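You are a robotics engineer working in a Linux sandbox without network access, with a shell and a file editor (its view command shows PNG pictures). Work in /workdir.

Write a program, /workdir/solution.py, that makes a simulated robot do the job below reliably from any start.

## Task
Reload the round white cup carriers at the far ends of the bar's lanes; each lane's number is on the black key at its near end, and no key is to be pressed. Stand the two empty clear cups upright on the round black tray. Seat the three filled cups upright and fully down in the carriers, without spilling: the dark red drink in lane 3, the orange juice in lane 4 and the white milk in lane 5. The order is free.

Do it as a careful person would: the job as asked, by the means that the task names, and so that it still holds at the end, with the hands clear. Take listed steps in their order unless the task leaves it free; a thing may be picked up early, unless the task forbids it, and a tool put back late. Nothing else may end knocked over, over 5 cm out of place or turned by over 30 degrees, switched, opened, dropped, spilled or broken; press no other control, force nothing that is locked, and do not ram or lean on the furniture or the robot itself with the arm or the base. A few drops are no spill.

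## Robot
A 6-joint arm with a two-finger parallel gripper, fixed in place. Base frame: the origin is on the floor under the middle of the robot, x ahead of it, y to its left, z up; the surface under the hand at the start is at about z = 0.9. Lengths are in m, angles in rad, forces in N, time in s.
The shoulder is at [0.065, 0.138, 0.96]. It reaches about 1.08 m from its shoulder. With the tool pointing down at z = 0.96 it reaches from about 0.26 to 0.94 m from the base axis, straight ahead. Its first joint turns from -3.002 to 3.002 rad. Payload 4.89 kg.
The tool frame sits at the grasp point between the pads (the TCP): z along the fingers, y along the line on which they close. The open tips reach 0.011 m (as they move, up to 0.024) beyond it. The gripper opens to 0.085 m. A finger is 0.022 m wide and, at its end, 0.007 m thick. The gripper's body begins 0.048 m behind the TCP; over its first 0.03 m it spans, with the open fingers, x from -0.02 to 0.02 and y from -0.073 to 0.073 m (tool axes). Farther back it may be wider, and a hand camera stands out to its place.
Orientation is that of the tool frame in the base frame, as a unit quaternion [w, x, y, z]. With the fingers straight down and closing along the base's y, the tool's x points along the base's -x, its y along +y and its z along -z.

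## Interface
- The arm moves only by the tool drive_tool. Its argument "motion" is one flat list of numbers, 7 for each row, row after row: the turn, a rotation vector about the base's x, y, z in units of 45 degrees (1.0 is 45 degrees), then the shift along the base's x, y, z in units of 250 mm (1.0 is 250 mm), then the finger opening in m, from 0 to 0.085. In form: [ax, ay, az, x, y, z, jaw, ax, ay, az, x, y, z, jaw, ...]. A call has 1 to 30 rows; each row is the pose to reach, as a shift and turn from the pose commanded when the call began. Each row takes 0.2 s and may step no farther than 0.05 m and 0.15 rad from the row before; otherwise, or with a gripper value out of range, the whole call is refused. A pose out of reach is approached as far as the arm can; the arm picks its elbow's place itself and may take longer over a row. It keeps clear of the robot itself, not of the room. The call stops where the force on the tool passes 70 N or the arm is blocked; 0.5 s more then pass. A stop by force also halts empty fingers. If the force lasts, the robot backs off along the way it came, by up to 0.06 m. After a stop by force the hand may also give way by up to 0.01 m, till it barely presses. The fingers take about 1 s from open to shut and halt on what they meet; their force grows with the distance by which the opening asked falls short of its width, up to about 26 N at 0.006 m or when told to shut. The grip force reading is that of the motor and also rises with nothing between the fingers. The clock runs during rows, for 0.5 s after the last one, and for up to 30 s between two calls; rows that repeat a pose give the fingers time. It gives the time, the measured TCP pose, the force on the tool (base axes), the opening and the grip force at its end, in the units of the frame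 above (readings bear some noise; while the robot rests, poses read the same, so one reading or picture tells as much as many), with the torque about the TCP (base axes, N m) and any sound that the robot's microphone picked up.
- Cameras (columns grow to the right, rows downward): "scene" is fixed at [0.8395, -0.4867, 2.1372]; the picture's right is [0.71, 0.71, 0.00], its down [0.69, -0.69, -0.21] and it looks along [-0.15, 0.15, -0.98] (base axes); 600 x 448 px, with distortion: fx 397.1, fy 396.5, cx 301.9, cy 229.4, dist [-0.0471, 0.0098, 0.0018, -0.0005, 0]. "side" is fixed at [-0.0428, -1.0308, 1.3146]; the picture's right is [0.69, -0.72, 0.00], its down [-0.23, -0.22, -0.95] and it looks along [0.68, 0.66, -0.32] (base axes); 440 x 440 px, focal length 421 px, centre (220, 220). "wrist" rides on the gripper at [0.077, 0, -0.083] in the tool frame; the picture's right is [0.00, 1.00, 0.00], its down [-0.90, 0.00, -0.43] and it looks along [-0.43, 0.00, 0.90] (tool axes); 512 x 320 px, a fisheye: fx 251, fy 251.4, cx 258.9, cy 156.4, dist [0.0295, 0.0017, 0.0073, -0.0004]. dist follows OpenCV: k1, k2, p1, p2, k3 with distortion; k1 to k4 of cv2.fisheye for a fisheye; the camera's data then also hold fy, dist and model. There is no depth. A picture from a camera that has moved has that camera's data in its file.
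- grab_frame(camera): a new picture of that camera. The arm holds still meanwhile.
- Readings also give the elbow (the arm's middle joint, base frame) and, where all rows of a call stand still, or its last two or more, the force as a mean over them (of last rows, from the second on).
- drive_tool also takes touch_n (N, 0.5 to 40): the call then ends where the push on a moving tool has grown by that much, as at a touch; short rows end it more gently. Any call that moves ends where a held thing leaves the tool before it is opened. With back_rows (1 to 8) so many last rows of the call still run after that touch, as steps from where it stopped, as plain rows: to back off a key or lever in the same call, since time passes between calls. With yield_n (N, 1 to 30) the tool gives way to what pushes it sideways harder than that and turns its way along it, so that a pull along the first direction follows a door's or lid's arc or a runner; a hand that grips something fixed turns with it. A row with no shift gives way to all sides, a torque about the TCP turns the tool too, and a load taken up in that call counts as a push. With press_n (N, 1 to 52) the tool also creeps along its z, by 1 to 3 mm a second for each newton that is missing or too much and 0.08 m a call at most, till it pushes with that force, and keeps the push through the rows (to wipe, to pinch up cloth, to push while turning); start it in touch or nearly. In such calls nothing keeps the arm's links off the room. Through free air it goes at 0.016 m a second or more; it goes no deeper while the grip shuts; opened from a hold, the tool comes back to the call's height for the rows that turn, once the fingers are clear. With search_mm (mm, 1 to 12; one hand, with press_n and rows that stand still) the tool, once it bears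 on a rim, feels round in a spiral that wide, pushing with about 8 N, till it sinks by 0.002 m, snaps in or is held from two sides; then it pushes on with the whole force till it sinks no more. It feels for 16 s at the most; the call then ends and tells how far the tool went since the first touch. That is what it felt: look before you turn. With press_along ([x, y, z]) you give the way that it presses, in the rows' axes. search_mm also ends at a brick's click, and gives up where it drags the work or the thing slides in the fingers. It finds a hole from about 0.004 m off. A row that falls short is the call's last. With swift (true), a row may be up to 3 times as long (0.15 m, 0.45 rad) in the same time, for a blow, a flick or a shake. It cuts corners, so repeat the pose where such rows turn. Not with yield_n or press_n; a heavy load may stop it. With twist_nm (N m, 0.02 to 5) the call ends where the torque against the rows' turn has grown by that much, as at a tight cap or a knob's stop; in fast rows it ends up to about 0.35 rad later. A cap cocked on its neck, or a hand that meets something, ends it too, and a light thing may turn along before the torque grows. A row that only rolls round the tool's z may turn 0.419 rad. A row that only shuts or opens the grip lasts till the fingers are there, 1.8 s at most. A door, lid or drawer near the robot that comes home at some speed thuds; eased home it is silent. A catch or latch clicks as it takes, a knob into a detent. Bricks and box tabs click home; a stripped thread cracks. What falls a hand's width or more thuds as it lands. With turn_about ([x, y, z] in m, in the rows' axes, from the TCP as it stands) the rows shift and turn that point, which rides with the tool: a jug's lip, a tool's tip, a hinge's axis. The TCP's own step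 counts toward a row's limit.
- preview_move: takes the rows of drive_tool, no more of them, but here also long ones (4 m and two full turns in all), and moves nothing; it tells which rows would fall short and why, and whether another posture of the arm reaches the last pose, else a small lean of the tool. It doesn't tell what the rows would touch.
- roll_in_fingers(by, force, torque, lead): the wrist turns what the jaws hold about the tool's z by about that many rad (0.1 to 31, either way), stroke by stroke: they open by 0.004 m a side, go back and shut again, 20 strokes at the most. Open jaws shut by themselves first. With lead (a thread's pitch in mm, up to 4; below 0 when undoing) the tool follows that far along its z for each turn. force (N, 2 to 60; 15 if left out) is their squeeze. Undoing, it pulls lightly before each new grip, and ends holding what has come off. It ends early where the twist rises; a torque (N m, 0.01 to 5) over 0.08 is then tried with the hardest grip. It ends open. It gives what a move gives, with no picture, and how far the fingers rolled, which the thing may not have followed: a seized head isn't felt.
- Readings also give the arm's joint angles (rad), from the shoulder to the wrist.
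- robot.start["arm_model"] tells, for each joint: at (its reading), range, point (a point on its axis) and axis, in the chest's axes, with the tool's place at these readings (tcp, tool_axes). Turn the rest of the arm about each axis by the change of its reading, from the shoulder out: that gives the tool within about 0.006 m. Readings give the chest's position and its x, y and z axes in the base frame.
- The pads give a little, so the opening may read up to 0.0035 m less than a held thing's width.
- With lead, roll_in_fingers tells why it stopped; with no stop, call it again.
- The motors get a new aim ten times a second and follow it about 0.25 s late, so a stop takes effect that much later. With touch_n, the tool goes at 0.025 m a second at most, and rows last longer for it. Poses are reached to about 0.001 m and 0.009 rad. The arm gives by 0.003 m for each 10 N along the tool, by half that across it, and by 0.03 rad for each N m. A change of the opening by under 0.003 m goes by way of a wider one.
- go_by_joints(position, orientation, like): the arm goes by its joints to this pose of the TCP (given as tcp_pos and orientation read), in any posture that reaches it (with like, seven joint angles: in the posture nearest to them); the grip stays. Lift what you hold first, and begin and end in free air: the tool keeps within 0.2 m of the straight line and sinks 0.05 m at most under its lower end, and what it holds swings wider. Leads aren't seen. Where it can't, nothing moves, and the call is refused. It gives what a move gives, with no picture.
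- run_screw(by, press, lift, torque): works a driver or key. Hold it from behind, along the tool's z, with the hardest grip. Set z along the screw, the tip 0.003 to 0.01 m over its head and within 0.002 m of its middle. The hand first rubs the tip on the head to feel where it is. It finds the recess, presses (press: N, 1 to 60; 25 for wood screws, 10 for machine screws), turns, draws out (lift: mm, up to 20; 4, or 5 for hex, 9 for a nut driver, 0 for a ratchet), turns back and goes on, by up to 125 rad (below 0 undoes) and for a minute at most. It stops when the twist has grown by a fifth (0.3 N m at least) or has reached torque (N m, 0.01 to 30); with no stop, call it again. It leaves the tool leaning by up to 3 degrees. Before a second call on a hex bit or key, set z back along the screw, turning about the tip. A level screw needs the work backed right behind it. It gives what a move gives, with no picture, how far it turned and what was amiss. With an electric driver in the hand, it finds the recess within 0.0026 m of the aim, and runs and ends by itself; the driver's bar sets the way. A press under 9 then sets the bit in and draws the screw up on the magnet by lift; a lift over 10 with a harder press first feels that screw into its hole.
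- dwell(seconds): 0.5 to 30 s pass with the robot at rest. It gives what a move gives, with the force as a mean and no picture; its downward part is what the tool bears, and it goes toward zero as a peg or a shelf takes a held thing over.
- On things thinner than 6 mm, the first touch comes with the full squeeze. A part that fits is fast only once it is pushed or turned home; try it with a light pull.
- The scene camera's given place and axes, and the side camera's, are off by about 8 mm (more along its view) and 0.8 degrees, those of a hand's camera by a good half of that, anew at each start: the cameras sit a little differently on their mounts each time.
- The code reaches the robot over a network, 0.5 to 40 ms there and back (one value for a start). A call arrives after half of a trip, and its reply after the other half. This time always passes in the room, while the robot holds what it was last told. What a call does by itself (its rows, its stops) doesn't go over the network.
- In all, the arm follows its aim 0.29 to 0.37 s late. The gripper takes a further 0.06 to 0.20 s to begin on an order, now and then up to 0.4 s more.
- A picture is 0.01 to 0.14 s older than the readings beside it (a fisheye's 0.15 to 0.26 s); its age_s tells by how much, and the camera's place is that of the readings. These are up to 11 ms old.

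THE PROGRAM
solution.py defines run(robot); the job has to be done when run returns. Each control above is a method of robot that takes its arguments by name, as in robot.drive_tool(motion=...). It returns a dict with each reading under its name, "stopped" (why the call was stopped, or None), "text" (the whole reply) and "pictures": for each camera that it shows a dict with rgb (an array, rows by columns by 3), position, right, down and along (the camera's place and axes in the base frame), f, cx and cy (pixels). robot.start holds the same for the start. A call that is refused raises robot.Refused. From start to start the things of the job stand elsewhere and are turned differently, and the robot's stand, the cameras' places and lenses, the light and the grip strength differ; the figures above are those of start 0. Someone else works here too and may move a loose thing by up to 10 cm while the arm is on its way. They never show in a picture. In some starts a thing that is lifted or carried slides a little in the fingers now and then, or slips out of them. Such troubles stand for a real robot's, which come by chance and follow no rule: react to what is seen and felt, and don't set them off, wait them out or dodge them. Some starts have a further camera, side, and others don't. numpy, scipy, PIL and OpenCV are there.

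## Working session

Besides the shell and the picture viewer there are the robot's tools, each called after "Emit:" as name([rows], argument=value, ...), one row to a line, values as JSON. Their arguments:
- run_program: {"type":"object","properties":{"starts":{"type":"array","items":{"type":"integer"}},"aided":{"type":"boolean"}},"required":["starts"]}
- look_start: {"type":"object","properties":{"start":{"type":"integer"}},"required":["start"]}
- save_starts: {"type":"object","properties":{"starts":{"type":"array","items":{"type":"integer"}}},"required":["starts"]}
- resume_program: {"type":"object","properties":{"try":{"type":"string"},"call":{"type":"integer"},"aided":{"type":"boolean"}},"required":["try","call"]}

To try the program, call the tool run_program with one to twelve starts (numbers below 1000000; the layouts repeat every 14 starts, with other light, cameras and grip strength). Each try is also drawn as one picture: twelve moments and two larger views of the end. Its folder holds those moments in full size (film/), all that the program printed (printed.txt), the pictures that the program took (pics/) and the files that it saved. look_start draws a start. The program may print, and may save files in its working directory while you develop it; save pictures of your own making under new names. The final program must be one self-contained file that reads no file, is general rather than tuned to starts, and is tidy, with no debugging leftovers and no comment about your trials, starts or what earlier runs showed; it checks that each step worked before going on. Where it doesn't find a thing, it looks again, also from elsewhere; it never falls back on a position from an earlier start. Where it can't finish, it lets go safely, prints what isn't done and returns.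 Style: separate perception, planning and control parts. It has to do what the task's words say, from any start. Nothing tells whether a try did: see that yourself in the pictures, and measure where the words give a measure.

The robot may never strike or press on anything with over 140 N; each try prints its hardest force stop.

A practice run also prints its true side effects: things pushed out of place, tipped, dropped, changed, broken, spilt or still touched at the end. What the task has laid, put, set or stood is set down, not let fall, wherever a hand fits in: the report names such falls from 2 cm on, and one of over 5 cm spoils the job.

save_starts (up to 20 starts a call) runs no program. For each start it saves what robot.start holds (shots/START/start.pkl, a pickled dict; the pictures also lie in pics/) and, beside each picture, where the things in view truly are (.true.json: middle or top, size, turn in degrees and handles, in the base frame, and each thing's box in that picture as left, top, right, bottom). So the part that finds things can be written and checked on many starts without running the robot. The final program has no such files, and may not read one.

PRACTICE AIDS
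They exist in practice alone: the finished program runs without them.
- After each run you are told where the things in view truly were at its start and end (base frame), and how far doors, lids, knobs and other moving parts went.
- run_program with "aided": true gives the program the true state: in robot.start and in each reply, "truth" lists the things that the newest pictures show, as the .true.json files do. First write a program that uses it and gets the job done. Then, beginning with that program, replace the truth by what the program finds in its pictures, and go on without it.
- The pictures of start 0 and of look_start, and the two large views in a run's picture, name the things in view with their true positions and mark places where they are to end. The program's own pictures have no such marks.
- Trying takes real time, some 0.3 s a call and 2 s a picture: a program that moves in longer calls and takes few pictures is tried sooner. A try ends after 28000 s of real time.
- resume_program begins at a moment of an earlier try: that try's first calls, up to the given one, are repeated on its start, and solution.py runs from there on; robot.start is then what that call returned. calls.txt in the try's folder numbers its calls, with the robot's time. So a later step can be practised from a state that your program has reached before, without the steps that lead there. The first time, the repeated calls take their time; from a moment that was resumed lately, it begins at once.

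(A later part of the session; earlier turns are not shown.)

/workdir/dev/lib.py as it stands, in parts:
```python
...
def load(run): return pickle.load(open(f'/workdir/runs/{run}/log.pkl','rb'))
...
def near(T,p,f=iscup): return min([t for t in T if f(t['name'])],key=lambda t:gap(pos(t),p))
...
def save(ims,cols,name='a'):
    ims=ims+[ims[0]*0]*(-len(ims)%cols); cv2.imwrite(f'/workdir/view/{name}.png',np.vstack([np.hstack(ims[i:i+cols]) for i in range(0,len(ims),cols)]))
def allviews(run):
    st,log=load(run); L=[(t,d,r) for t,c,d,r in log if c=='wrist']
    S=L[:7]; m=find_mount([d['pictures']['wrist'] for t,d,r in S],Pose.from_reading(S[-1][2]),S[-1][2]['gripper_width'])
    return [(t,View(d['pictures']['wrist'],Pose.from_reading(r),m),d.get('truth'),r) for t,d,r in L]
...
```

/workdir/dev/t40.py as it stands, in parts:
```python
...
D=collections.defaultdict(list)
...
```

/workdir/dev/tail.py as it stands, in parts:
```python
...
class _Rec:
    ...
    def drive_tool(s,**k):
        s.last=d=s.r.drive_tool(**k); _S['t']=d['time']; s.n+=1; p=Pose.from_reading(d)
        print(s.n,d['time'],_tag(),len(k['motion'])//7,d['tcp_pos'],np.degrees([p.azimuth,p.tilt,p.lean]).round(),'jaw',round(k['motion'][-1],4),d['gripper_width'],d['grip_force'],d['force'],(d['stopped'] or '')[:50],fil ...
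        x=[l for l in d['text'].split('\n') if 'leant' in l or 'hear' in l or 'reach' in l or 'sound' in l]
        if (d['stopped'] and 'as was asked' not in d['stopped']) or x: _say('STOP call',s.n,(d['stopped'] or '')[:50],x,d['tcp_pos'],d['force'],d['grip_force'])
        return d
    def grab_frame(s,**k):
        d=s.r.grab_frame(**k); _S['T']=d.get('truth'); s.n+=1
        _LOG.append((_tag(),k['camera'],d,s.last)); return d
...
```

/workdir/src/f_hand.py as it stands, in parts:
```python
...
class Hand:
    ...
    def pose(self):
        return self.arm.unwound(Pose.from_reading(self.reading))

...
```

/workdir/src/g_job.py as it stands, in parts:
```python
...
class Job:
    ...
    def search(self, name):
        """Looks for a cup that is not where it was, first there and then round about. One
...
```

View /workdir/runs/016_start27/film.png

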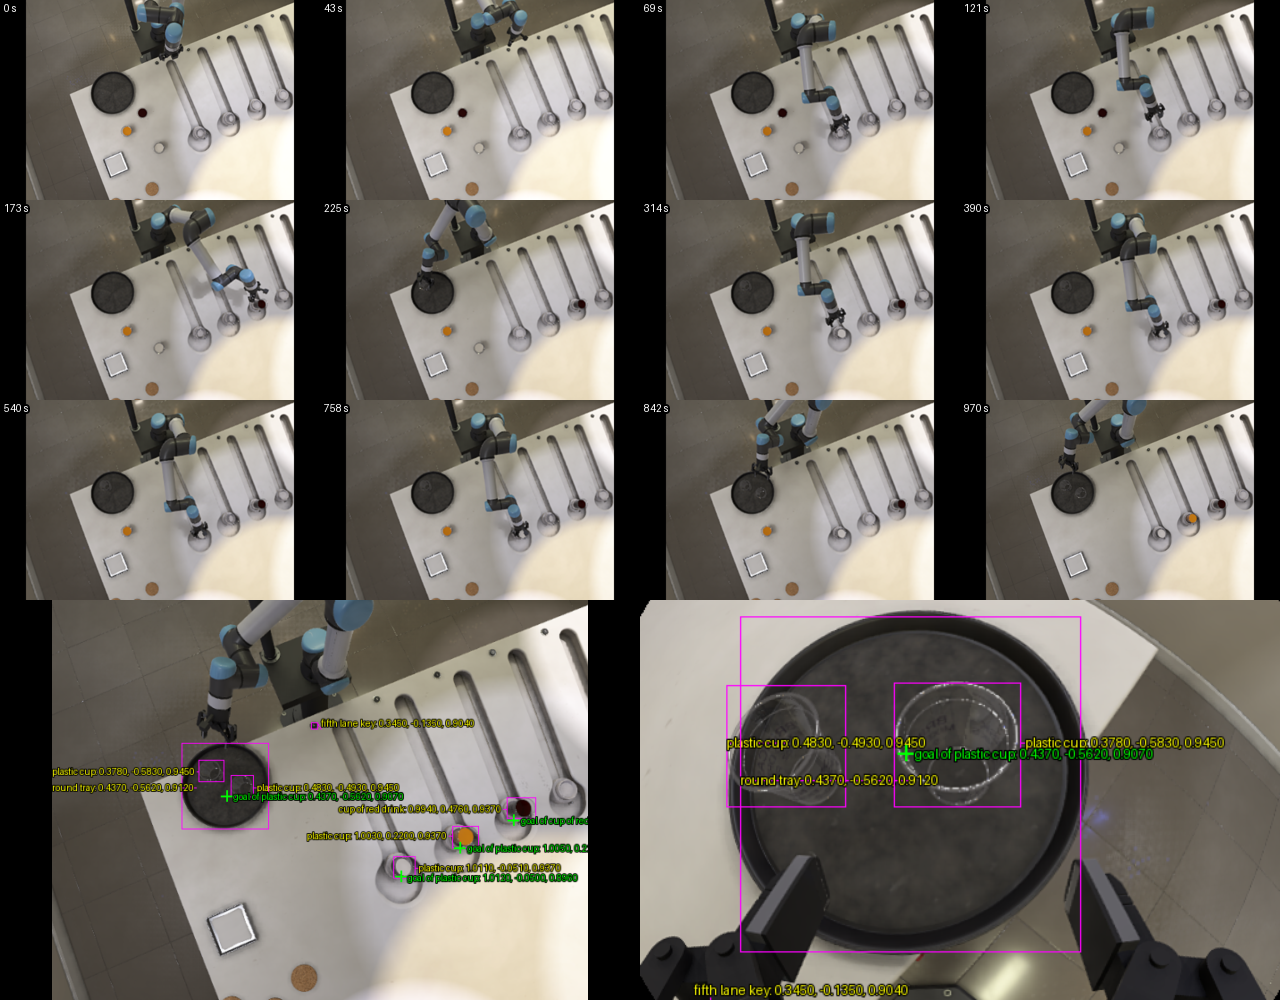

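```bash
cd /workdir && awk '$1>=119 && $1<=133' runs/016_start27/moves.txt | cut -c1-220; echo; python3 - <<'E'
import re,glob
for f in sorted(glob.glob('runs/01[56]*/moves.txt')):
    seq=[];out=[]
    for l in open(f):
        m=re.search(r'^(\d+) (\S+) (\S+) .* jaw (\S+) (\S+) (\S+) \[.*\] ?(.*)',l)
        if 'close_in/grip' in m[3]: seq.append(f"{float(m[4])*1e3:.0f}:{float(m[5])*1e3:.1f}/{m[6]}"+('*' if m[7] else ''))
        elif seq: out.append(' '.join(seq)); seq=[]
    print(f.split('/')[1]); [print('   ',o) for o in out[:7]]
E
```

```text
120 256.1 pick_upright/close_in/move 10 [0.9305, -0.3783, 1.0103] [-11.  42.   0.] jaw 0.085 0.0852 0.0 [0.5, 0.2, 0.5] 
122 260.2 pick_upright/close_in/move 9 [0.9761, -0.3878, 0.958] [-11.  42.  -0.] jaw 0.085 0.0852 0.0 [0.3, -0.4, -1.0] 
124 261.7 pick_upright/close_in/grip/set_opening 3 [0.9761, -0.3878, 0.9581] [-11.  42.  -0.] jaw 0.0734 0.074 0.1 [-0.7, 0.1, -0.4] 
125 263.9 pick_upright/close_in/grip/set_opening 3 [0.9764, -0.3879, 0.9582] [-11.  42.  -0.] jaw 0.0702 0.071 0.1 [-0.1, -0.2, -0.2] stopped in row 3: the held thing left the tool; th
126 265.1 pick_upright/close_in/grip/set_opening 3 [0.9765, -0.3879, 0.9582] [-11.  42.  -0.] jaw 0.0702 0.0711 0.3 [-0.3, 0.9, -0.9] 
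127 267.0 pick_upright/close_in/grip/set_opening 3 [0.976, -0.3878, 0.9578] [-11.  42.  -0.] jaw 0.067 0.0673 0.5 [0.0, 1.2, -0.6] stopped in row 3: the held thing left the tool; th
128 268.2 pick_upright/close_in/grip/set_opening 3 [0.976, -0.3878, 0.9578] [-11.  42.  -0.] jaw 0.067 0.0676 0.2 [-0.3, -0.8, -0.3] 
129 270.4 pick_upright/close_in/grip/set_opening 3 [0.9755, -0.3877, 0.9571] [-11.  42.  -0.] jaw 0.0638 0.065 3.3 [0.1, 0.0, -0.4] stopped in row 3: the held thing left the tool; th
130 271.6 pick_upright/close_in/grip/set_opening 3 [0.9755, -0.3877, 0.9571] [-11.  42.  -0.] jaw 0.0638 0.0646 2.2 [0.3, 0.4, -0.6] 
131 273.8 pick_upright/close_in/grip/set_opening 3 [0.9754, -0.3877, 0.9575] [-11.  42.  -1.] jaw 0.0606 0.0625 8.6 [0.5, -0.1, 2.3] 
132 275.8 set_down/move 7 [0.9759, -0.3878, 0.977] [-11.  42.  -1.] jaw 0.0606 0.0625 6.9 [-0.5, -0.1, -1.7] 
133 278.2 set_down/travel/move 9 [0.9754, -0.3872, 1.0646] [-11.  42.  -1.] jaw 0.0606 0.0625 7.9 [-0.6, 0.2, -2.3] 

015_start0
    73:73.7/0.2 70:71.4/6.7 67:71.0/12.0
    73:73.7/0.4 70:71.2/1.4* 70:71.4/1.9 67:69.3/6.4 64:68.2/12.7
    73:73.9/0.0 70:71.4/2.6* 70:71.2/1.6 67:69.5/6.7 64:68.0/13.1
    73:73.9/0.1 70:71.5/3.6 67:70.2/10.4
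    73:74.1/0.1 70:71.2/3.0 67:70.0/8.2
    73:73.0/0.4 70:71.3/4.6 67:69.6/10.3
015_start11
    73:73.5/0.3 70:72.5/4.7 67:71.1/9.6
    73:73.9/0.0 70:72.0/4.8 67:70.7/8.4
    73:73.7/0.2 70:72.1/3.5 67:70.5/8.2
    73:74.2/1.1 70:72.5/3.9 67:71.4/8.8
    73:74.1/0.0 70:72.0/3.5 67:70.9/8.1
015_start3
    73:73.3/0.4 70:72.1/5.3 67:70.6/14.0
    73:74.1/0.0 70:70.4/0.1* 70:70.4/0.9 67:68.8/4.1 64:66.7/11.9
    73:73.1/0.1 70:71.7/3.1 67:70.1/8.3
    73:74.1/0.2 70:71.4/3.0 67:69.5/8.9
    73:73.2/0.0 70:71.3/2.8 67:69.7/7.9
    73:74.0/0.1 70:71.4/5.2 67:69.7/12.3
    73:73.9/0.1 70:71.8/4.7 67:69.7/11.4
015_start4
    73:73.5/0.6 70:72.0/7.7
    73:73.8/0.3 70:70.5/0.9* 70:70.5/1.1 67:68.7/6.0 64:67.1/12.2
    73:73.9/0.0 70:71.8/4.3 67:69.7/11.3
    73:73.8/0.9 70:71.7/6.5 67:70.2/11.8
    73:73.6/1.4 70:71.3/6.6 67:69.4/12.5
015_start8
    73:73.9/0.7 70:72.0/4.9 67:70.9/12.5
    73:73.8/0.1 70:71.7/4.1 67:70.4/8.0
    73:73.7/0.9 70:71.9/4.8 67:70.3/10.0
    73:73.9/0.7 70:71.8/3.0 67:70.5/9.0
    73:73.7/0.5 70:71.8/4.8 67:70.4/10.0
015_start9
    73:74.0/0.9 70:72.1/6.0 67:70.7/12.5
    73:74.2/0.7 70:71.0/2.9* 70:71.0/1.7 67:69.8/6.7 64:68.2/12.2
    73:74.3/0.1 70:71.9/3.8 67:70.0/9.2
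    73:73.8/0.0 70:72.0/4.3 67:70.7/11.0
016_start15
    73:73.5/1.2 70:71.8/1.9 67:70.9/17.2
    73:73.9/0.1 70:71.1/2.0* 70:71.1/1.6 67:68.9/8.6
    73:74.0/0.0 70:71.8/4.7 67:69.6/12.4
    73:73.9/0.2 70:71.1/5.9 67:70.0/11.1
    73:73.8/0.1 70:71.6/4.0* 70:71.6/3.5 67:69.3/11.1
016_start16
    73:73.8/1.3 70:72.5/5.3 67:71.4/10.9
    73:74.2/0.0 70:72.0/3.3 67:70.4/8.4
    73:73.9/0.5 70:71.6/4.2 67:70.4/8.7
    73:73.5/0.6 70:72.0/4.0 67:70.7/7.4
    73:74.0/0.0 70:71.7/3.6 67:70.6/8.1
016_start19
    73:73.7/1.1 70:71.9/3.5 67:70.0/8.5
    73:73.5/0.1 70:70.7/0.7* 70:70.7/1.1 67:69.2/5.6 64:67.3/12.1
    73:73.2/0.0 70:71.5/3.3 67:70.3/7.7
    73:73.7/0.6 70:71.7/4.2 67:69.8/10.9
    73:73.5/0.3 70:71.9/5.3 67:70.6/12.8
    73:74.0/0.2 70:72.1/5.4 67:70.7/9.4
    73:74.0/0.1 70:71.4/3.9 67:70.0/9.3
016_start20
    73:73.6/0.7 70:71.9/5.9 67:70.4/16.2
    73:73.4/1.2 70:71.3/5.5 67:69.9/9.8
    73:74.0/0.1 70:71.1/4.7 67:69.8/11.3
    73:73.9/0.3 70:72.2/5.2 67:69.8/12.1
    73:73.3/0.8 70:71.5/3.8 67:69.6/10.7
016_start21
016_start23
    73:73.2/0.6 70:71.7/4.7 67:70.7/10.6
    73:73.1/0.1 70:71.6/3.7 67:70.1/8.7
    73:73.4/0.0 70:71.6/3.3 67:70.1/8.8
    73:73.7/0.6 70:71.8/3.7 67:70.8/9.1
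    73:73.7/0.8 70:72.0/3.9 67:70.4/9.5
016_start24
    73:73.5/0.2 70:71.9/5.4 67:71.0/10.7
    73:73.4/0.1 70:71.8/3.8 67:70.1/8.4
    73:74.2/0.0 70:72.2/4.9 67:70.6/9.8
    73:74.0/0.1 70:72.1/3.6 67:70.3/9.7
    73:73.7/1.0 70:71.9/4.3 67:70.4/9.7
016_start26
    73:73.6/0.4 70:72.5/4.2 67:71.0/10.3
    73:73.8/0.0 70:72.0/3.1 67:70.8/7.5
    73:73.8/0.0 70:71.6/2.1 67:69.9/7.1
    73:73.2/0.1 70:71.7/2.6 67:70.0/6.9 64:68.9/10.5
    73:73.8/0.1 70:71.9/3.8 67:70.8/7.5
    73:74.0/0.1 70:71.9/3.6 67:70.6/7.9
    73:73.9/1.3 70:72.1/4.4 67:70.9/8.4
016_start27
    73:73.1/0.1 70:71.4/4.4* 70:71.4/4.4 67:69.6/14.8
    73:73.7/1.1 70:70.6/7.1
    73:74.0/0.1 70:71.0/0.1* 70:71.1/0.3 67:67.3/0.5* 67:67.6/0.2 64:65.0/3.3* 64:64.6/2.2 61:62.5/8.6
    73:73.9/0.0 70:70.1/0.5 67:67.3/0.6 64:65.6/0.1* 64:64.6/1.0 61:74.8/0.1* 61:61.7/3.2 57:60.0/10.5
    73:73.8/0.1 70:70.1/0.5 67:67.2/0.7 64:64.5/0.3 61:61.3/2.1* 61:61.3/2.3 57:59.2/10.8
    73:73.1/0.1 70:70.4/0.3 67:67.0/0.0 64:64.5/0.1 61:61.1/2.0 57:59.2/11.0
    73:73.1/0.0 70:70.3/0.2 67:67.6/0.3 64:64.4/0.3 61:61.8/3.2 57:59.7/10.9
```

```bash
cd /workdir && awk '($1>=58 && $1<=66)||($1>=90&&$1<=96)' runs/016_start27/moves.txt | cut -c1-170; sed -n '120,132p' runs/016_start27/calls.txt; cd dev; cat > t45.py <<'E'
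from lib import *
V=allviews('016_start27')
ims=[]
for i in (19,41,42,46):
    t,v,T,r=V[i]; c=near(T,v.pose.p); print(i,t,c,r['gripper_width'],r['grip_force']); ims.append(v.picture['rgb'][:,:,::-1])
save(ims,2)
E
python3 t45.py
```

```text
58 132.8 pick_upright/close_in/move 9 [0.6874, -0.3993, 0.9581] [-21.  44.   0.] jaw 0.085 0.085 0.0 [0.1, -0.2, 0.0] 
60 134.5 pick_upright/close_in/move 5 [0.6858, -0.4009, 0.9585] [-20.  44.   0.] jaw 0.085 0.085 0.1 [-0.3, -0.1, 0.1] 
61 136.1 pick_upright/close_in/grip/set_opening 3 [0.6858, -0.4009, 0.9585] [-20.  44.   0.] jaw 0.0734 0.0731 0.1 [-1.0, 0.1, -0.4] 
62 138.0 pick_upright/close_in/grip/set_opening 3 [0.6855, -0.4007, 0.9572] [-20.  44.   0.] jaw 0.0702 0.0714 4.4 [0.6, 0.0, 0.2] stopped in row 3: the held thing left t
63 139.2 pick_upright/close_in/grip/set_opening 3 [0.6855, -0.4007, 0.9572] [-20.  44.   0.] jaw 0.0702 0.0714 4.4 [-0.4, 0.0, 0.3] 
64 141.2 pick_upright/close_in/grip/set_opening 3 [0.6854, -0.4007, 0.9577] [-20.  44.  -0.] jaw 0.067 0.0696 14.8 [0.8, -0.4, 2.4] 
65 143.2 set_down/move 7 [0.6858, -0.4008, 0.9774] [-20.  44.  -0.] jaw 0.067 0.0696 13.7 [0.0, -0.4, -2.2] 
66 145.6 set_down/travel/move 9 [0.6858, -0.4008, 1.0647] [-20.  44.  -0.] jaw 0.067 0.0696 14.5 [-0.1, 0.1, -3.2] 
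90 199.1 pick_upright/close_in/move 9 [1.007, -0.0507, 0.9548] [ 9. 42. -0.] jaw 0.085 0.0854 0.0 [0.2, -1.0, -0.5] 
92 200.8 pick_upright/close_in/move 5 [1.008, -0.0515, 0.9537] [ 9. 42. -0.] jaw 0.085 0.0854 0.1 [0.4, -0.4, 0.4] 
93 202.4 pick_upright/close_in/grip/set_opening 3 [1.0083, -0.0512, 0.9539] [ 9. 42.  0.] jaw 0.0734 0.0737 1.1 [0.7, 0.2, -0.5] 
94 203.8 pick_upright/close_in/grip/set_opening 3 [1.0082, -0.0509, 0.9547] [ 9. 42.  0.] jaw 0.0702 0.0706 7.1 [0.2, -0.2, 2.6] 
95 205.9 set_down/move 7 [1.0088, -0.0512, 0.9735] [ 9. 42.  0.] jaw 0.0702 0.0706 6.4 [1.1, 0.2, -0.2] 
96 208.3 set_down/travel/move 9 [1.0084, -0.0505, 1.0645] [ 9. 42.  0.] jaw 0.0702 0.0706 6.6 [0.2, 0.8, 0.6] 
120 256.1 s drive_tool
121 256.1 s grab_frame
122 260.2 s drive_tool
123 260.2 s grab_frame
124 261.7 s drive_tool
125 263.9 s drive_tool
126 265.1 s drive_tool
127 267.0 s drive_tool
128 268.2 s drive_tool
129 270.4 s drive_tool
130 271.6 s drive_tool
131 273.8 s drive_tool
132 275.8 s drive_tool
19 pick_upright/close_in/refit {'name': 'cup of red drink', 'centre': [0.689, -0.401, 0.941], 'size': [0.077, 0.075, 0.082], 'yaw': -129.0, 'tilt': 0, 'foot_top_z': [0.9, 0.982]} 0.085 0.0
41 pick_upright/close_in/refit {'name': 'plastic cup', 'centre': [0.979, -0.388, 0.941], 'size': [0.077, 0.075, 0.082], 'yaw': 111.0, 'tilt': 0, 'foot_top_z': [0.9, 0.982]} 0.0852 0.0
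42 set_down/cup_in_hand {'name': 'plastic cup', 'centre': [1.014, -0.051, 1.048], 'size': [0.077, 0.075, 0.082], 'yaw': 131.0, 'tilt': 4, 'foot_top_z': [1.003, 1.093]} 0.0626 6.4
46 set_down/let_go {'name': 'plastic cup', 'centre': [1.011, -0.049, 0.937], 'size': [0.077, 0.075, 0.082], 'yaw': 131.0, 'tilt': 0, 'foot_top_z': [0.895, 0.978]} 0.0852 0.0
```

View /workdir/view/a.png

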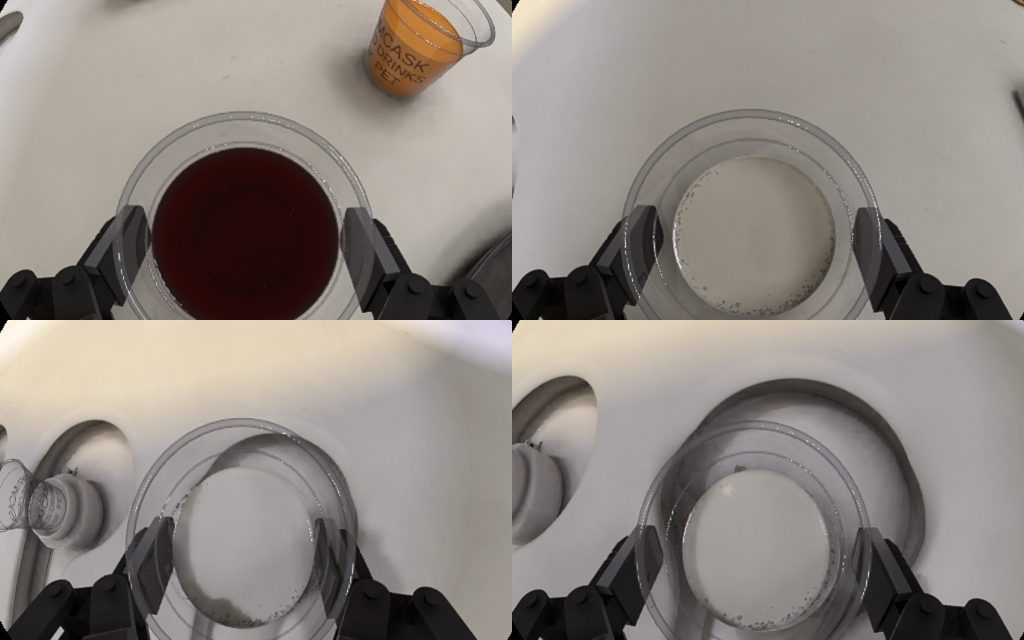

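```bash
cd /workdir && python3 - <<'E'
import re,glob,collections,numpy as np
rows=[]
for f in sorted(glob.glob('runs/01[356]*/moves.txt')):
    p=None
    for l in open(f):
        m=re.search(r'^(\d+) (\S+) (\S+) .* jaw (\S+) (\S+) (\S+) \[.*\] ?(.*)',l)
        if not m: continue
        c=(int(m[1]),float(m[2]),m[3],float(m[4])*1e3,float(m[5])*1e3,float(m[6]),bool(m[7]))
        if p and 'grip' in c[2] and 'grip' in p[2] and p[0]==c[0]-1 and c[3]<p[3]-1 and not('27' in f and c[0]>140 and c[0]<400): rows.append((f.split('/')[1],c[0],round(c[1]-p[1],1),p[3],p[4],p[5],c[3],c[4],c[5],c[6]))
        p=c
for cmd in (70.2,67.0,63.8):
    R=[r for r in rows if abs(r[6]-cmd)<.1]; D=collections.defaultdict(list)
    for r in R: D[r[2]].append(r)
    print('cmd',cmd)
    for d,v in sorted(D.items()):
        a=np.array([r[4:6]+r[7:] for r in v],float); print('  dur',d,'n',len(v),'prev w %.1f-%.1f f %.1f-%.1f'%(a[:,0].min(),a[:,0].max(),a[:,1].min(),a[:,1].max()),'-> w %.1f f %.1f (%.1f-%.1f) stops %d'%(a[:,2].mean(),a[:,3].mean(),a[:,3].min(),a[:,3].max(),a[:,4].sum()))
E
python3 - <<'E'
import pickle
st,log=pickle.load(open('/workdir/runs/016_start27/log.pkl','rb')); print(st.keys()); print(log[42][3]['text']); print({k:v for k,v in st.items() if k not in('pictures','truth','arm_model','text')})
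E
```

```text
cmd 70.2
  dur 1.2 n 12 prev w 73.1-74.1 f 0.0-0.6 -> w 71.7 f 4.1 (3.0-5.9) stops 0
  dur 1.3 n 17 prev w 73.2-74.1 f 0.0-0.1 -> w 71.6 f 3.8 (2.6-5.2) stops 0
  dur 1.4 n 16 prev w 73.5-74.2 f 0.3-1.3 -> w 72.0 f 4.6 (3.0-7.1) stops 0
  dur 1.5 n 21 prev w 73.0-74.0 f 0.0-1.4 -> w 71.8 f 5.4 (3.5-7.8) stops 0
  dur 1.6 n 3 prev w 73.8-73.9 f 0.1-0.6 -> w 71.5 f 4.8 (4.0-6.4) stops 1
  dur 1.7 n 2 prev w 73.3-73.4 f 0.5-0.7 -> w 71.2 f 5.2 (4.6-5.7) stops 0
  dur 1.8 n 4 prev w 73.7-74.2 f 0.0-1.4 -> w 71.6 f 3.6 (0.1-7.7) stops 1
  dur 1.9 n 5 prev w 73.1-74.0 f 0.0-0.4 -> w 71.2 f 2.8 (0.9-4.4) stops 3
  dur 2.0 n 9 prev w 73.2-74.3 f 0.0-0.9 -> w 71.9 f 4.2 (3.0-6.0) stops 2
  dur 2.1 n 2 prev w 73.7-74.0 f 0.4-1.1 -> w 71.6 f 2.3 (1.4-3.3) stops 1
  dur 2.2 n 4 prev w 73.5-74.0 f 0.0-0.3 -> w 71.1 f 1.4 (0.1-2.6) stops 4
  dur 2.4 n 2 prev w 73.5-74.2 f 0.7-1.2 -> w 71.4 f 2.4 (1.9-2.9) stops 1
cmd 67.0
  dur 1.2 n 1 prev w 71.8-71.8 f 1.9-1.9 -> w 70.9 f 17.2 (17.2-17.2) stops 0
  dur 1.3 n 1 prev w 72.1-72.1 f 3.5-3.5 -> w 70.5 f 8.2 (8.2-8.2) stops 0
  dur 1.4 n 29 prev w 71.3-72.5 f 2.8-5.4 -> w 70.4 f 9.6 (7.4-14.0) stops 0
  dur 1.5 n 41 prev w 70.5-72.7 f 1.1-6.8 -> w 70.2 f 10.1 (5.6-16.2) stops 0
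  dur 1.6 n 2 prev w 71.1-71.5 f 3.8-4.7 -> w 69.7 f 11.0 (10.7-11.3) stops 0
  dur 1.7 n 5 prev w 70.4-72.2 f 0.9-5.0 -> w 69.8 f 9.0 (4.1-12.1) stops 0
  dur 1.8 n 1 prev w 71.9-71.9 f 3.5-3.5 -> w 70.0 f 8.5 (8.5-8.5) stops 0
  dur 1.9 n 2 prev w 71.1-71.9 f 0.3-4.3 -> w 68.8 f 5.1 (0.5-9.7) stops 1
  dur 2.0 n 2 prev w 71.1-71.4 f 4.4-6.4 -> w 69.7 f 13.2 (11.5-14.8) stops 0
  dur 2.1 n 2 prev w 71.1-71.8 f 1.6-3.8 -> w 69.5 f 8.5 (8.4-8.6) stops 0
  dur 2.2 n 7 prev w 71.0-71.9 f 1.6-4.6 -> w 69.6 f 7.7 (6.4-9.5) stops 0
cmd 63.8
  dur 1.4 n 2 prev w 68.8-69.2 f 4.1-5.6 -> w 67.0 f 12.0 (11.9-12.1) stops 0
  dur 1.5 n 5 prev w 68.7-70.0 f 6.0-6.9 -> w 68.1 f 12.1 (10.5-13.1) stops 0
  dur 2.2 n 1 prev w 67.6-67.6 f 0.2-0.2 -> w 65.0 f 3.3 (3.3-3.3) stops 1
dict_keys(['stopped', 'text', 'time', 'tcp_pos', 'orientation', 'force', 'wrist_torque', 'gripper_width', 'grip_force', 'joint angles', 'elbow', 'chest position', 'chest axes', 'truth', 'pictures', 'arm_model'])
time: 281.4
tcp_pos: [1.0083, -0.0514, 1.065]
orientation: [-0.025, 0.931, 0.076, 0.357]
force: [0.4, 0.0, -1.8]
mean force: [0.15, 0.26, -1.39]
wrist_torque: [0.0, 0.0, -0.03]
gripper_width: 0.0626
grip_force: 6.4
joint angles: [-0.265, 0.84, 0.0, 0.89, 2.417, 1.297, 2.812]
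elbow: [0.3678, -0.0751, 1.2447]
joints allow a turn about the tool's z of: [0.175, -5.76]
chest position: [-0.0, -0.0001, 0.96]
chest axes: [[1.0, 0.0, -0.0001], [0.0, 1.0, 0.0], [0.0001, 0.0, 1.0]]
{'stopped': None, 'time': 0.0, 'tcp_pos': [0.4659, -0.0871, 1.2604], 'orientation': [0.0, 0.0, 1.0, 0.0], 'force': [0.7, -0.5, 0.2], 'wrist_torque': [0.0, 0.04, -0.01], 'gripper_width': 0.085, 'grip_force': 0.0, 'joint angles': [-0.539, -0.187, 0.0, 1.433, 1.246, 1.571, -0.539], 'elbow': [-0.0051, 0.0457, 1.3762], 'chest position': [-0.0, -0.0001, 0.96], 'chest axes': [[1.0, -0.0002, 0.0], [0.0002, 1.0, 0.0], [0.0, 0.0, 1.0]]}
```

```bash
cd /workdir && cat > solution.py <<'E'
import numpy as np, pickle
def run(robot):
    L=[]; t=robot.start['time']
    def jaw(*ws):
        nonlocal t
        d=robot.drive_tool(motion=[v for w in ws for v in [0,0,0,0,0,0,w/1000]])
        p=robot.grab_frame(camera='wrist'); L.append(p['pictures']['wrist']['rgb'])
        c=min([x for x in p['truth'] if 'cup' in x['name'] and 'centre' in x],key=lambda x:np.linalg.norm(np.array(x['centre'])-d['tcp_pos']))
        print(ws[-1],'dt %.1f'%(d['time']-t),d['gripper_width'],d['grip_force'],d['force'],d['tcp_pos'],(d['stopped'] or '')[:50],[l for l in d['text'].split('\n') if 'hear' in l],c['centre'],c['size'],c['tilt'],c['yaw']); t=d['time']
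    for w in (73.4,70.2,67.0,85): jaw(w,w,w)
    pickle.dump(L,open('im.pkl','wb'))
E
```

```text
(no output)
```

Emit:
resume_program(try="016_start27", call=123, aided=true)

```text
start 27: the program ran to its end; ended at 268 s after 8 calls; force stops 0; side effects: cup spare broken; picture: runs/017_start27/film.png
truly, at the start (base frame, m): plastic cup middle [1.005, 0.22, 0.937], turned -90.0 degrees; round tray middle [0.437, -0.562, 0.912], turned 90.0 degrees; plastic cup middle [1.012, -0.05, 0.937], turned -90.0 degrees; cup of red drink middle [0.689, -0.401, 0.941], turned -129.0 degrees; third lane cup seat top [0.995, 0.476, 0.896], turned -90.0 degrees; plastic cup middle [0.769, -0.562, 0.941], turned 82.0 degrees; fourth lane cup seat top [1.005, 0.22, 0.896], turned -90.0 degrees; plastic cup middle [0.979, -0.388, 0.941], turned 111.0 degrees; fifth lane cup seat top [1.012, -0.05, 0.896], turned -90.0 degrees; fifth lane key middle [0.345, -0.135, 0.904], slid to -0.0 (shut 0.0, open 0.003); fourth lane key middle [0.345, 0.155, 0.904], slid to -0.0 (shut 0.0, open 0.003)
truly, at the end (base frame, m): plastic cup middle [1.005, 0.22, 0.937], turned -90.0 degrees; round tray middle [0.437, -0.562, 0.912], turned 90.0 degrees; plastic cup middle [0.378, -0.583, 0.945], turned -148.0 degrees; cup of red drink middle [0.994, 0.476, 0.937], turned -70.0 degrees; third lane cup seat top [0.995, 0.476, 0.896], turned -90.0 degrees; plastic cup middle [0.769, -0.562, 0.941], turned 82.0 degrees; fourth lane cup seat top [1.005, 0.22, 0.896], turned -90.0 degrees; plastic cup middle [0.98, -0.389, 0.941], turned 111.0 degrees; fifth lane cup seat top [1.012, -0.05, 0.896], turned -90.0 degrees; coaster middle [1.25, -0.565, 0.903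], turned -90.0 degrees; fifth cup carrier middle [1.012, -0.05, 0.868], slid to -0.0 (shut 0.0, open 0.605); paper napkin middle [0.97, -0.75, 0.905], its own corners [[0.906, -0.695, 0.905], [0.914, -0.814, 0.905], [1.034, -0.806, 0.905], [1.025, -0.686, 0.905]], 100% lying open; paper napkin middle [0.97, -0.75, 0.905], its own corners [[0.91, -0.69, 0.904], [0.91, -0.81, 0.904], [1.03, -0.81, 0.904], [1.03, -0.69, 0.905]], 100% lying open; paper napkin middle [0.97, -0.75, 0.904], its own corners [[0.914, -0.686, 0.904], [0.906, -0.806, 0.904], [1.025, -0.814, 0.904], [1.034, -0.695, 0.904]], 100% lying open; napkin tray middle [0.97, -0.75, 0.909], turned -90.0 degrees
truly, parts that move: fifth lane key slides from 0 (shut) to 3 (open) mm: -0 at the start, -0 to -0 on the way, -0 at the end; fourth lane key slides from 0 (shut) to 3 (open) mm: -0 at the start, -0 to -0 on the way, -0 at the end; third lane key slides from 0 (shut) to 3 (open) mm: -0 at the start, -0 to -0 on the way, -0 at the end; fourth cup carrier slides from 0 (shut) to 599 (open) mm: 0 at the start, 0 to 0 on the way, 0 at the end; fifth cup carrier slides from 0 (shut) to 605 (open) mm: 0 at the start, 0 to 0 on the way, -0 at the end; second lane key slides from 0 (shut) to 3 (open) mm: -0 at the start, -0 to -0 on the way, -0 at the end; third cup carrier slides from 0 (shut) to 591 (open) mm: 0 at the start, 0 to 0 on the way, 0 at the end; second cup carrier slides from 0 (shut) to 609 (open) mm: 0 at the start, 0 to 0 on the way, 0 at the end
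73.4 dt 1.6 0.0737 0.2 [0.5, 0.0, -0.1] [0.9762, -0.3881, 0.958]  [] [0.979, -0.389, 0.941] [0.077, 0.075, 0.082] 0 111.0
70.2 dt 2.3 0.0704 0.6 [0.4, -0.1, -0.9] [0.9758, -0.3879, 0.9581] stopped in row 3: the held thing left the tool; th [] [0.979, -0.389, 0.941] [0.077, 0.075, 0.082] 0 111.0
67.0 dt 1.8 0.0675 0.2 [1.1, -0.8, -0.1] [0.9754, -0.3876, 0.9579] stopped in row 3: the held thing left the tool; th ['heard: crack'] [0.98, -0.389, 0.941] [0.077, 0.075, 0.082] 0 111.0
85 dt 1.7 0.085 0.0 [-0.5, -0.3, -0.5] [0.9754, -0.3876, 0.9579]  [] [0.98, -0.389, 0.941] [0.077, 0.075, 0.082] 0 111.0
```

```bash
cd /workdir && cat > dev/ims.py <<'E'
import pickle,sys,numpy as np,cv2
L=pickle.load(open(f'/workdir/runs/{sys.argv[1]}/im.pkl','rb')); c=int(sys.argv[2])
L=[cv2.resize(i[90:,100:412,::-1],None,fx=float(sys.argv[3]),fy=float(sys.argv[3]),interpolation=cv2.INTER_CUBIC) for i in L]; L+=[L[0]*0]*(-len(L)%c)
cv2.imwrite('/workdir/view/a.png',np.vstack([np.hstack(L[i:i+c]) for i in range(0,len(L),c)]))
E
python3 dev/ims.py 017_start27 2 2
```

```text
(no output)
```

View /workdir/view/a.png

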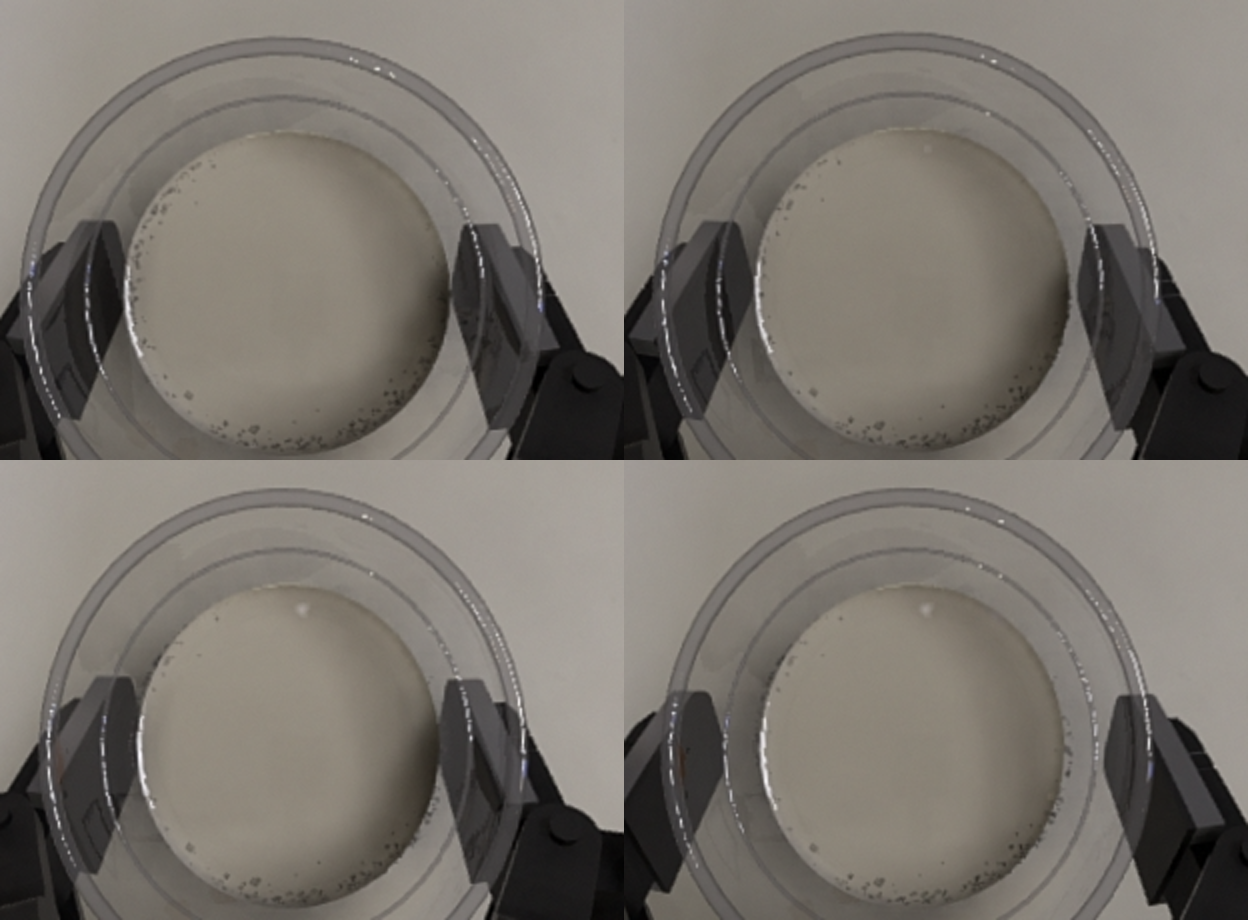

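```bash
cd /workdir && cat > dev/jawhead.py <<'E'
import numpy as np, pickle
class J:
    def __init__(s,robot): s.r=robot; s.t=robot.start['time']; s.L=[]
    def __call__(s,*ws,pic=False,**k):
        d=s.r.drive_tool(motion=[v for w in ws for v in [0,0,0,0,0,0,w/1000]],**k)
        if pic: s.L.append(s.r.grab_frame(camera='wrist')['pictures']['wrist']['rgb']); pickle.dump(s.L,open('im.pkl','wb'))
        print('%.1f..%.1f x%d'%(ws[0],ws[-1],len(ws)),'dt %.1f'%(d['time']-s.t),'w %.1f'%(d['gripper_width']*1e3),'F',d['grip_force'],(d['stopped'] or '')[:40],*[l for l in d['text'].split('\n') if 'hear' in l]); s.t=d['time']; return d
E
cat dev/jawhead.py - > solution.py <<'E'
def run(robot):
    j=J(robot)
    j(77,77,77); j(*np.arange(76.5,71.9,-.5),72,72); j(85,85,85)
    j(72.6,72.6,72.6); j(85,85,85)
    j(72,72,72); j(85,85,85)
    j(71.4,71.4,71.4); j(85,85,85)
    j(77,77,77); j(*np.arange(76.5,68.9,-.5),69,69,pic=True); j(85,85,85,pic=True)
    j(72,72,72); j(68.8,68.8,68.8,pic=True); j(85,85,85,pic=True); j(72,72,72)
E
```

```text
(no output)
```

Emit:
resume_program(try="016_start27", call=123)

```text
start 27: the program ran to its end; ended at 292 s after 20 calls; force stops 0; side effects: cup spare is still touched; picture: runs/018_start27/film.png
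truly, at the start (base frame, m): plastic cup middle [1.005, 0.22, 0.937], turned -90.0 degrees; round tray middle [0.437, -0.562, 0.912], turned 90.0 degrees; plastic cup middle [1.012, -0.05, 0.937], turned -90.0 degrees; cup of red drink middle [0.689, -0.401, 0.941], turned -129.0 degrees; third lane cup seat top [0.995, 0.476, 0.896], turned -90.0 degrees; plastic cup middle [0.769, -0.562, 0.941], turned 82.0 degrees; fourth lane cup seat top [1.005, 0.22, 0.896], turned -90.0 degrees; plastic cup middle [0.979, -0.388, 0.941], turned 111.0 degrees; fifth lane cup seat top [1.012, -0.05, 0.896], turned -90.0 degrees; fifth lane key middle [0.345, -0.135, 0.904], slid to -0.0 (shut 0.0, open 0.003); fourth lane key middle [0.345, 0.155, 0.904], slid to -0.0 (shut 0.0, open 0.003)
truly, at the end (base frame, m): plastic cup middle [1.005, 0.22, 0.937], turned -90.0 degrees; round tray middle [0.437, -0.562, 0.912], turned 90.0 degrees; plastic cup middle [0.378, -0.583, 0.945], turned -148.0 degrees; cup of red drink middle [0.994, 0.476, 0.937], turned -70.0 degrees; third lane cup seat top [0.995, 0.476, 0.896], turned -90.0 degrees; plastic cup middle [0.769, -0.562, 0.941], turned 82.0 degrees; fourth lane cup seat top [1.005, 0.22, 0.896], turned -90.0 degrees; plastic cup middle [0.981, -0.389, 0.941], turned 111.0 degrees; fifth lane cup seat top [1.012, -0.05, 0.896], turned -90.0 degrees; coaster middle [1.25, -0.565, 0.903], turned -90.0 degrees; fifth cup carrier middle [1.012, -0.05, 0.868], slid to -0.0 (shut 0.0, open 0.605); paper napkin middle [0.97, -0.75, 0.905], its own corners [[0.906, -0.695, 0.905], [0.914, -0.814, 0.905], [1.034, -0.806, 0.905], [1.025, -0.686, 0.905]], 100% lying open; paper napkin middle [0.97, -0.75, 0.905], its own corners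 [[0.91, -0.69, 0.904], [0.91, -0.81, 0.904], [1.03, -0.81, 0.904], [1.03, -0.69, 0.905]], 100% lying open; paper napkin middle [0.97, -0.75, 0.904], its own corners [[0.914, -0.686, 0.904], [0.906, -0.806, 0.904], [1.025, -0.814, 0.904], [1.034, -0.695, 0.904]], 100% lying open; napkin tray middle [0.97, -0.75, 0.909], turned -90.0 degrees
truly, parts that move: fifth lane key slides from 0 (shut) to 3 (open) mm: -0 at the start, -0 to -0 on the way, -0 at the end; fourth lane key slides from 0 (shut) to 3 (open) mm: -0 at the start, -0 to -0 on the way, -0 at the end; fifth cup carrier slides from 0 (shut) to 605 (open) mm: -0 at the start, -0 to -0 on the way, -0 at the end
77.0..77.0 x3 dt 1.4 w 77.2 F 0.1 
76.5..72.0 x12 dt 4.8 w 72.9 F 1.1 
85.0..85.0 x3 dt 1.6 w 85.4 F 0.0 
72.6..72.6 x3 dt 1.6 w 73.7 F 0.0 
85.0..85.0 x3 dt 1.6 w 85.4 F 0.0 
72.0..72.0 x3 dt 1.6 w 72.7 F 1.0 
85.0..85.0 x3 dt 1.6 w 85.2 F 0.0 
71.4..71.4 x3 dt 1.6 w 72.0 F 3.5 
85.0..85.0 x3 dt 1.6 w 85.0 F 0.1 
77.0..77.0 x3 dt 1.4 w 77.0 F 0.1 
76.5..69.0 x18 dt 4.8 w 70.6 F 6.6 
85.0..85.0 x3 dt 1.6 w 85.0 F 0.2 
72.0..72.0 x3 dt 1.5 w 72.5 F 1.0 
68.8..68.8 x3 dt 2.0 w 70.7 F 6.8 
85.0..85.0 x3 dt 1.6 w 85.4 F 0.0 
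72.0..72.0 x3 dt 1.6 w 72.9 F 1.2
```

```bash
cd /workdir && cat dev/jawhead.py - > solution.py <<'E'
def run(robot):
    j=J(robot)
    def opn(): robot.drive_tool(motion=[0,0,0,0,0,0,.085]); j.t+=1.2
    for a,st in ((76.4,.5),(76.8,.5),(77.4,.5),(78.2,.5),(79,.5),(76.4,1),(73.4,.4),(73.4,.8)):
        j(a); j(*np.arange(a-st,68.4,-st),68.4,68.4); opn()
    for w in (71.4,70.8,70.2,69.6,69.0,68.4,71.4): j(w,w,w); opn()
E
```

```text
(no output)
```

Emit:
resume_program(try="016_start27", call=123)

```text
start 27: the program ran to its end; ended at 339 s after 38 calls; force stops 0; side effects: none; picture: runs/019_start27/film.png
truly, at the start (base frame, m): plastic cup middle [1.005, 0.22, 0.937], turned -90.0 degrees; round tray middle [0.437, -0.562, 0.912], turned 90.0 degrees; plastic cup middle [1.012, -0.05, 0.937], turned -90.0 degrees; cup of red drink middle [0.689, -0.401, 0.941], turned -129.0 degrees; third lane cup seat top [0.995, 0.476, 0.896], turned -90.0 degrees; plastic cup middle [0.769, -0.562, 0.941], turned 82.0 degrees; fourth lane cup seat top [1.005, 0.22, 0.896], turned -90.0 degrees; plastic cup middle [0.979, -0.388, 0.941], turned 111.0 degrees; fifth lane cup seat top [1.012, -0.05, 0.896], turned -90.0 degrees; fifth lane key middle [0.345, -0.135, 0.904], slid to -0.0 (shut 0.0, open 0.003); fourth lane key middle [0.345, 0.155, 0.904], slid to -0.0 (shut 0.0, open 0.003)
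truly, at the end (base frame, m): plastic cup middle [1.005, 0.22, 0.937], turned -90.0 degrees; round tray middle [0.437, -0.562, 0.912], turned 90.0 degrees; plastic cup middle [0.378, -0.583, 0.945], turned -148.0 degrees; cup of red drink middle [0.994, 0.476, 0.937], turned -70.0 degrees; third lane cup seat top [0.995, 0.476, 0.896], turned -90.0 degrees; plastic cup middle [0.769, -0.562, 0.941], turned 82.0 degrees; fourth lane cup seat top [1.005, 0.22, 0.896], turned -90.0 degrees; plastic cup middle [0.981, -0.389, 0.941], turned 110.0 degrees; fifth lane cup seat top [1.012, -0.05, 0.896], turned -90.0 degrees; coaster middle [1.25, -0.565, 0.903], turned -90.0 degrees; fifth cup carrier middle [1.012, -0.05, 0.868], slid to -0.0 (shut 0.0, open 0.605); paper napkin middle [0.97, -0.75, 0.905], its own corners [[0.906, -0.695, 0.905], [0.914, -0.814, 0.905], [1.034, -0.806, 0.905], [1.025, -0.686, 0.905]], 100% lying open; paper napkin middle [0.97, -0.75, 0.905], its own corners [[0.91, -0.69, 0.904], [0.91, -0.81, 0.904], [1.03, -0.81, 0.904], [1.03, -0.69, 0.905]], 100% lying open; paper napkin middle [0.97, -0.75, 0.904], its own corners [[0.914, -0.686, 0.904], [0.906, -0.806, 0.904], [1.025, -0.814, 0.904], [1.034, -0.695, 0.904]], 100% lying open; napkin tray middle [0.97, -0.75, 0.909], turned -90.0 degrees
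truly, parts that move: fifth lane key slides from 0 (shut) to 3 (open) mm: -0 at the start, -0 to -0 on the way, -0 at the end; fourth lane key slides from 0 (shut) to 3 (open) mm: -0 at the start, -0 to -0 on the way, -0 at the end; fifth cup carrier slides from 0 (shut) to 605 (open) mm: -0 at the start, -0 to -0 on the way, -0 at the end
76.4..76.4 x1 dt 1.0 w 77.2 F 0.1 
75.9..68.4 x17 dt 6.2 w 70.5 F 7.1 
76.8..76.8 x1 dt 1.0 w 77.1 F 0.3 
76.3..68.4 x18 dt 6.0 w 70.2 F 8.7 
77.4..77.4 x1 dt 0.8 w 77.9 F 0.0 
76.9..68.4 x19 dt 6.0 w 70.3 F 7.3 
78.2..78.2 x1 dt 1.6 w 78.5 F 0.1 
77.7..68.4 x21 dt 5.6 w 70.7 F 7.7 
79.0..79.0 x1 dt 1.6 w 79.0 F 0.0 
78.5..68.4 x23 dt 6.6 w 70.0 F 8.5 
76.4..76.4 x1 dt 0.8 w 76.7 F 0.1 
75.4..68.4 x9 dt 3.7 w 70.3 F 7.4 
73.4..73.4 x1 dt 1.2 w 73.1 F 0.1 
73.0..68.4 x14 dt 3.8 w 69.8 F 7.7 
73.4..73.4 x1 dt 1.0 w 73.1 F 0.0 
72.6..68.4 x8 dt 2.4 w 70.5 F 6.5 
71.4..71.4 x3 dt 1.9 w 71.4 F 0.0 stopped in row 3: the held thing left th
70.8..70.8 x3 dt 1.6 w 71.2 F 0.1 
70.2..70.2 x3 dt 1.6 w 70.9 F 0.3 
69.6..69.6 x3 dt 1.2 w 70.4 F 0.9 
69.0..69.0 x3 dt 2.3 w 69.4 F 0.0 stopped in row 3: the held thing left th
68.4..68.4 x3 dt 1.6 w 68.3 F 0.0 
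71.4..71.4 x3 dt 1.6 w 71.3 F 0.1
```

```bash
cd /workdir && cat dev/jawhead.py - > solution.py <<'E'
def run(robot):
    j=J(robot); o=[]
    for i in range(20):
        a=76.2+.13*i; ws=[*np.arange(a,67.9,-.5),67.9,67.9]
        d=robot.drive_tool(motion=[v for w in ws for v in [0,0,0,0,0,0,w/1000]]); o.append('%.1f/%.1f%s'%(d['gripper_width']*1e3,d['grip_force'],'*' if d['stopped'] else ''))
        robot.drive_tool(motion=[0,0,0,0,0,0,.085])
    print(*o)
    def z(dz,w):
        d=robot.drive_tool(motion=[0,0,0,0,0,dz/.25/2,w/1000]+[0,0,0,0,0,dz/.25,w/1000]*4); j.t=d['time']; print('z',d['tcp_pos'],d['force'],d['grip_force'],d['stopped'])
    j(*np.arange(76.4,69.3,-.5),69.4,69.4); z(.005,69.4)
    j(*np.arange(69,66.1,-.4),66.2,66.2); z(0,66.2)
    j(65.8,65.4,65.4,65.4); z(0,65.4)
    print([x['centre'] for x in robot.grab_frame(camera='wrist')['truth'] if x['name']=='plastic cup'])
    z(-.005,65.4); j(85); j(*np.arange(76.4,71.3,-.5),71.4,71.4); j(85)
E
```

```text
(no output)
```

Emit:
resume_program(try="016_start27", call=123, aided=true)

```text
start 27: the program ran to its end; ended at 439 s after 51 calls; force stops 0; side effects: none; picture: runs/020_start27/film.png
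truly, at the start (base frame, m): plastic cup middle [1.005, 0.22, 0.937], turned -90.0 degrees; round tray middle [0.437, -0.562, 0.912], turned 90.0 degrees; plastic cup middle [1.012, -0.05, 0.937], turned -90.0 degrees; cup of red drink middle [0.689, -0.401, 0.941], turned -129.0 degrees; third lane cup seat top [0.995, 0.476, 0.896], turned -90.0 degrees; plastic cup middle [0.769, -0.562, 0.941], turned 82.0 degrees; fourth lane cup seat top [1.005, 0.22, 0.896], turned -90.0 degrees; plastic cup middle [0.979, -0.388, 0.941], turned 111.0 degrees; fifth lane cup seat top [1.012, -0.05, 0.896], turned -90.0 degrees; fifth lane key middle [0.345, -0.135, 0.904], slid to -0.0 (shut 0.0, open 0.003); fourth lane key middle [0.345, 0.155, 0.904], slid to -0.0 (shut 0.0, open 0.003)
truly, at the end (base frame, m): plastic cup middle [1.005, 0.22, 0.937], turned -90.0 degrees; round tray middle [0.437, -0.562, 0.912], turned 90.0 degrees; plastic cup middle [0.378, -0.583, 0.945], turned -148.0 degrees; cup of red drink middle [0.994, 0.476, 0.937], turned -70.0 degrees; third lane cup seat top [0.995, 0.476, 0.896], turned -90.0 degrees; plastic cup middle [0.769, -0.562, 0.941], turned 82.0 degrees; fourth lane cup seat top [1.005, 0.22, 0.896], turned -90.0 degrees; plastic cup middle [0.981, -0.389, 0.941], turned 110.0 degrees; fifth lane cup seat top [1.012, -0.05, 0.896], turned -90.0 degrees; coaster middle [1.25, -0.565, 0.903], turned -90.0 degrees; fifth cup carrier middle [1.012, -0.05, 0.868], slid to -0.0 (shut 0.0, open 0.605); paper napkin middle [0.97, -0.75, 0.905], its own corners [[0.906, -0.695, 0.905], [0.914, -0.814, 0.905], [1.034, -0.806, 0.905], [1.025, -0.686, 0.905]], 100% lying open; paper napkin middle [0.97, -0.75, 0.905], its own corners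 [[0.91, -0.69, 0.904], [0.91, -0.81, 0.904], [1.03, -0.81, 0.904], [1.03, -0.69, 0.905]], 100% lying open; paper napkin middle [0.97, -0.75, 0.904], its own corners [[0.914, -0.686, 0.904], [0.906, -0.806, 0.904], [1.025, -0.814, 0.904], [1.034, -0.695, 0.904]], 100% lying open; napkin tray middle [0.97, -0.75, 0.909], turned -90.0 degrees
truly, parts that move: fifth lane key slides from 0 (shut) to 3 (open) mm: -0 at the start, -0 to -0 on the way, -0 at the end; fourth lane key slides from 0 (shut) to 3 (open) mm: -0 at the start, -0 to -0 on the way, -0 at the end; fifth cup carrier slides from 0 (shut) to 605 (open) mm: -0 at the start, -0 to -0 on the way, -0 at the end
69.7/9.4 69.9/9.9 70.0/9.3 69.9/8.0 68.8/0.2* 68.3/0.9 68.4/0.3 68.5/0.7 68.7/0.7 68.8/0.6 68.5/0.1 68.4/1.6 68.8/0.1 68.9/0.1 68.7/0.0 68.5/0.2 68.8/0.1 68.8/0.1 68.1/0.8 68.9/0.1
76.4..69.4 x17 dt 160.8 w 69.1 F 0.1 
z [0.9755, -0.388, 0.9619] [0.1, -0.3, -0.4] 0.8 None
69.0..66.2 x10 dt 2.8 w 68.0 F 5.4 
z [0.9753, -0.3881, 0.9628] [-0.1, 0.0, 1.3] 5.6 None
65.8..65.4 x4 dt 1.6 w 66.4 F 8.4 
z [0.9752, -0.388, 0.9629] [0.1, -0.6, 0.3] 8.5 None
[[1.005, 0.22, 0.937], [0.378, -0.583, 0.945], [0.769, -0.562, 0.941], [0.981, -0.389, 0.941]]
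z [0.9751, -0.388, 0.9623] [0.1, 0.1, 6.8] 9.2 None
85.0..85.0 x1 dt 1.6 w 85.0 F 0.1 
76.4..71.4 x13 dt 4.2 w 71.5 F 0.1 
85.0..85.0 x1 dt 1.2 w 85.1 F 0.0
```

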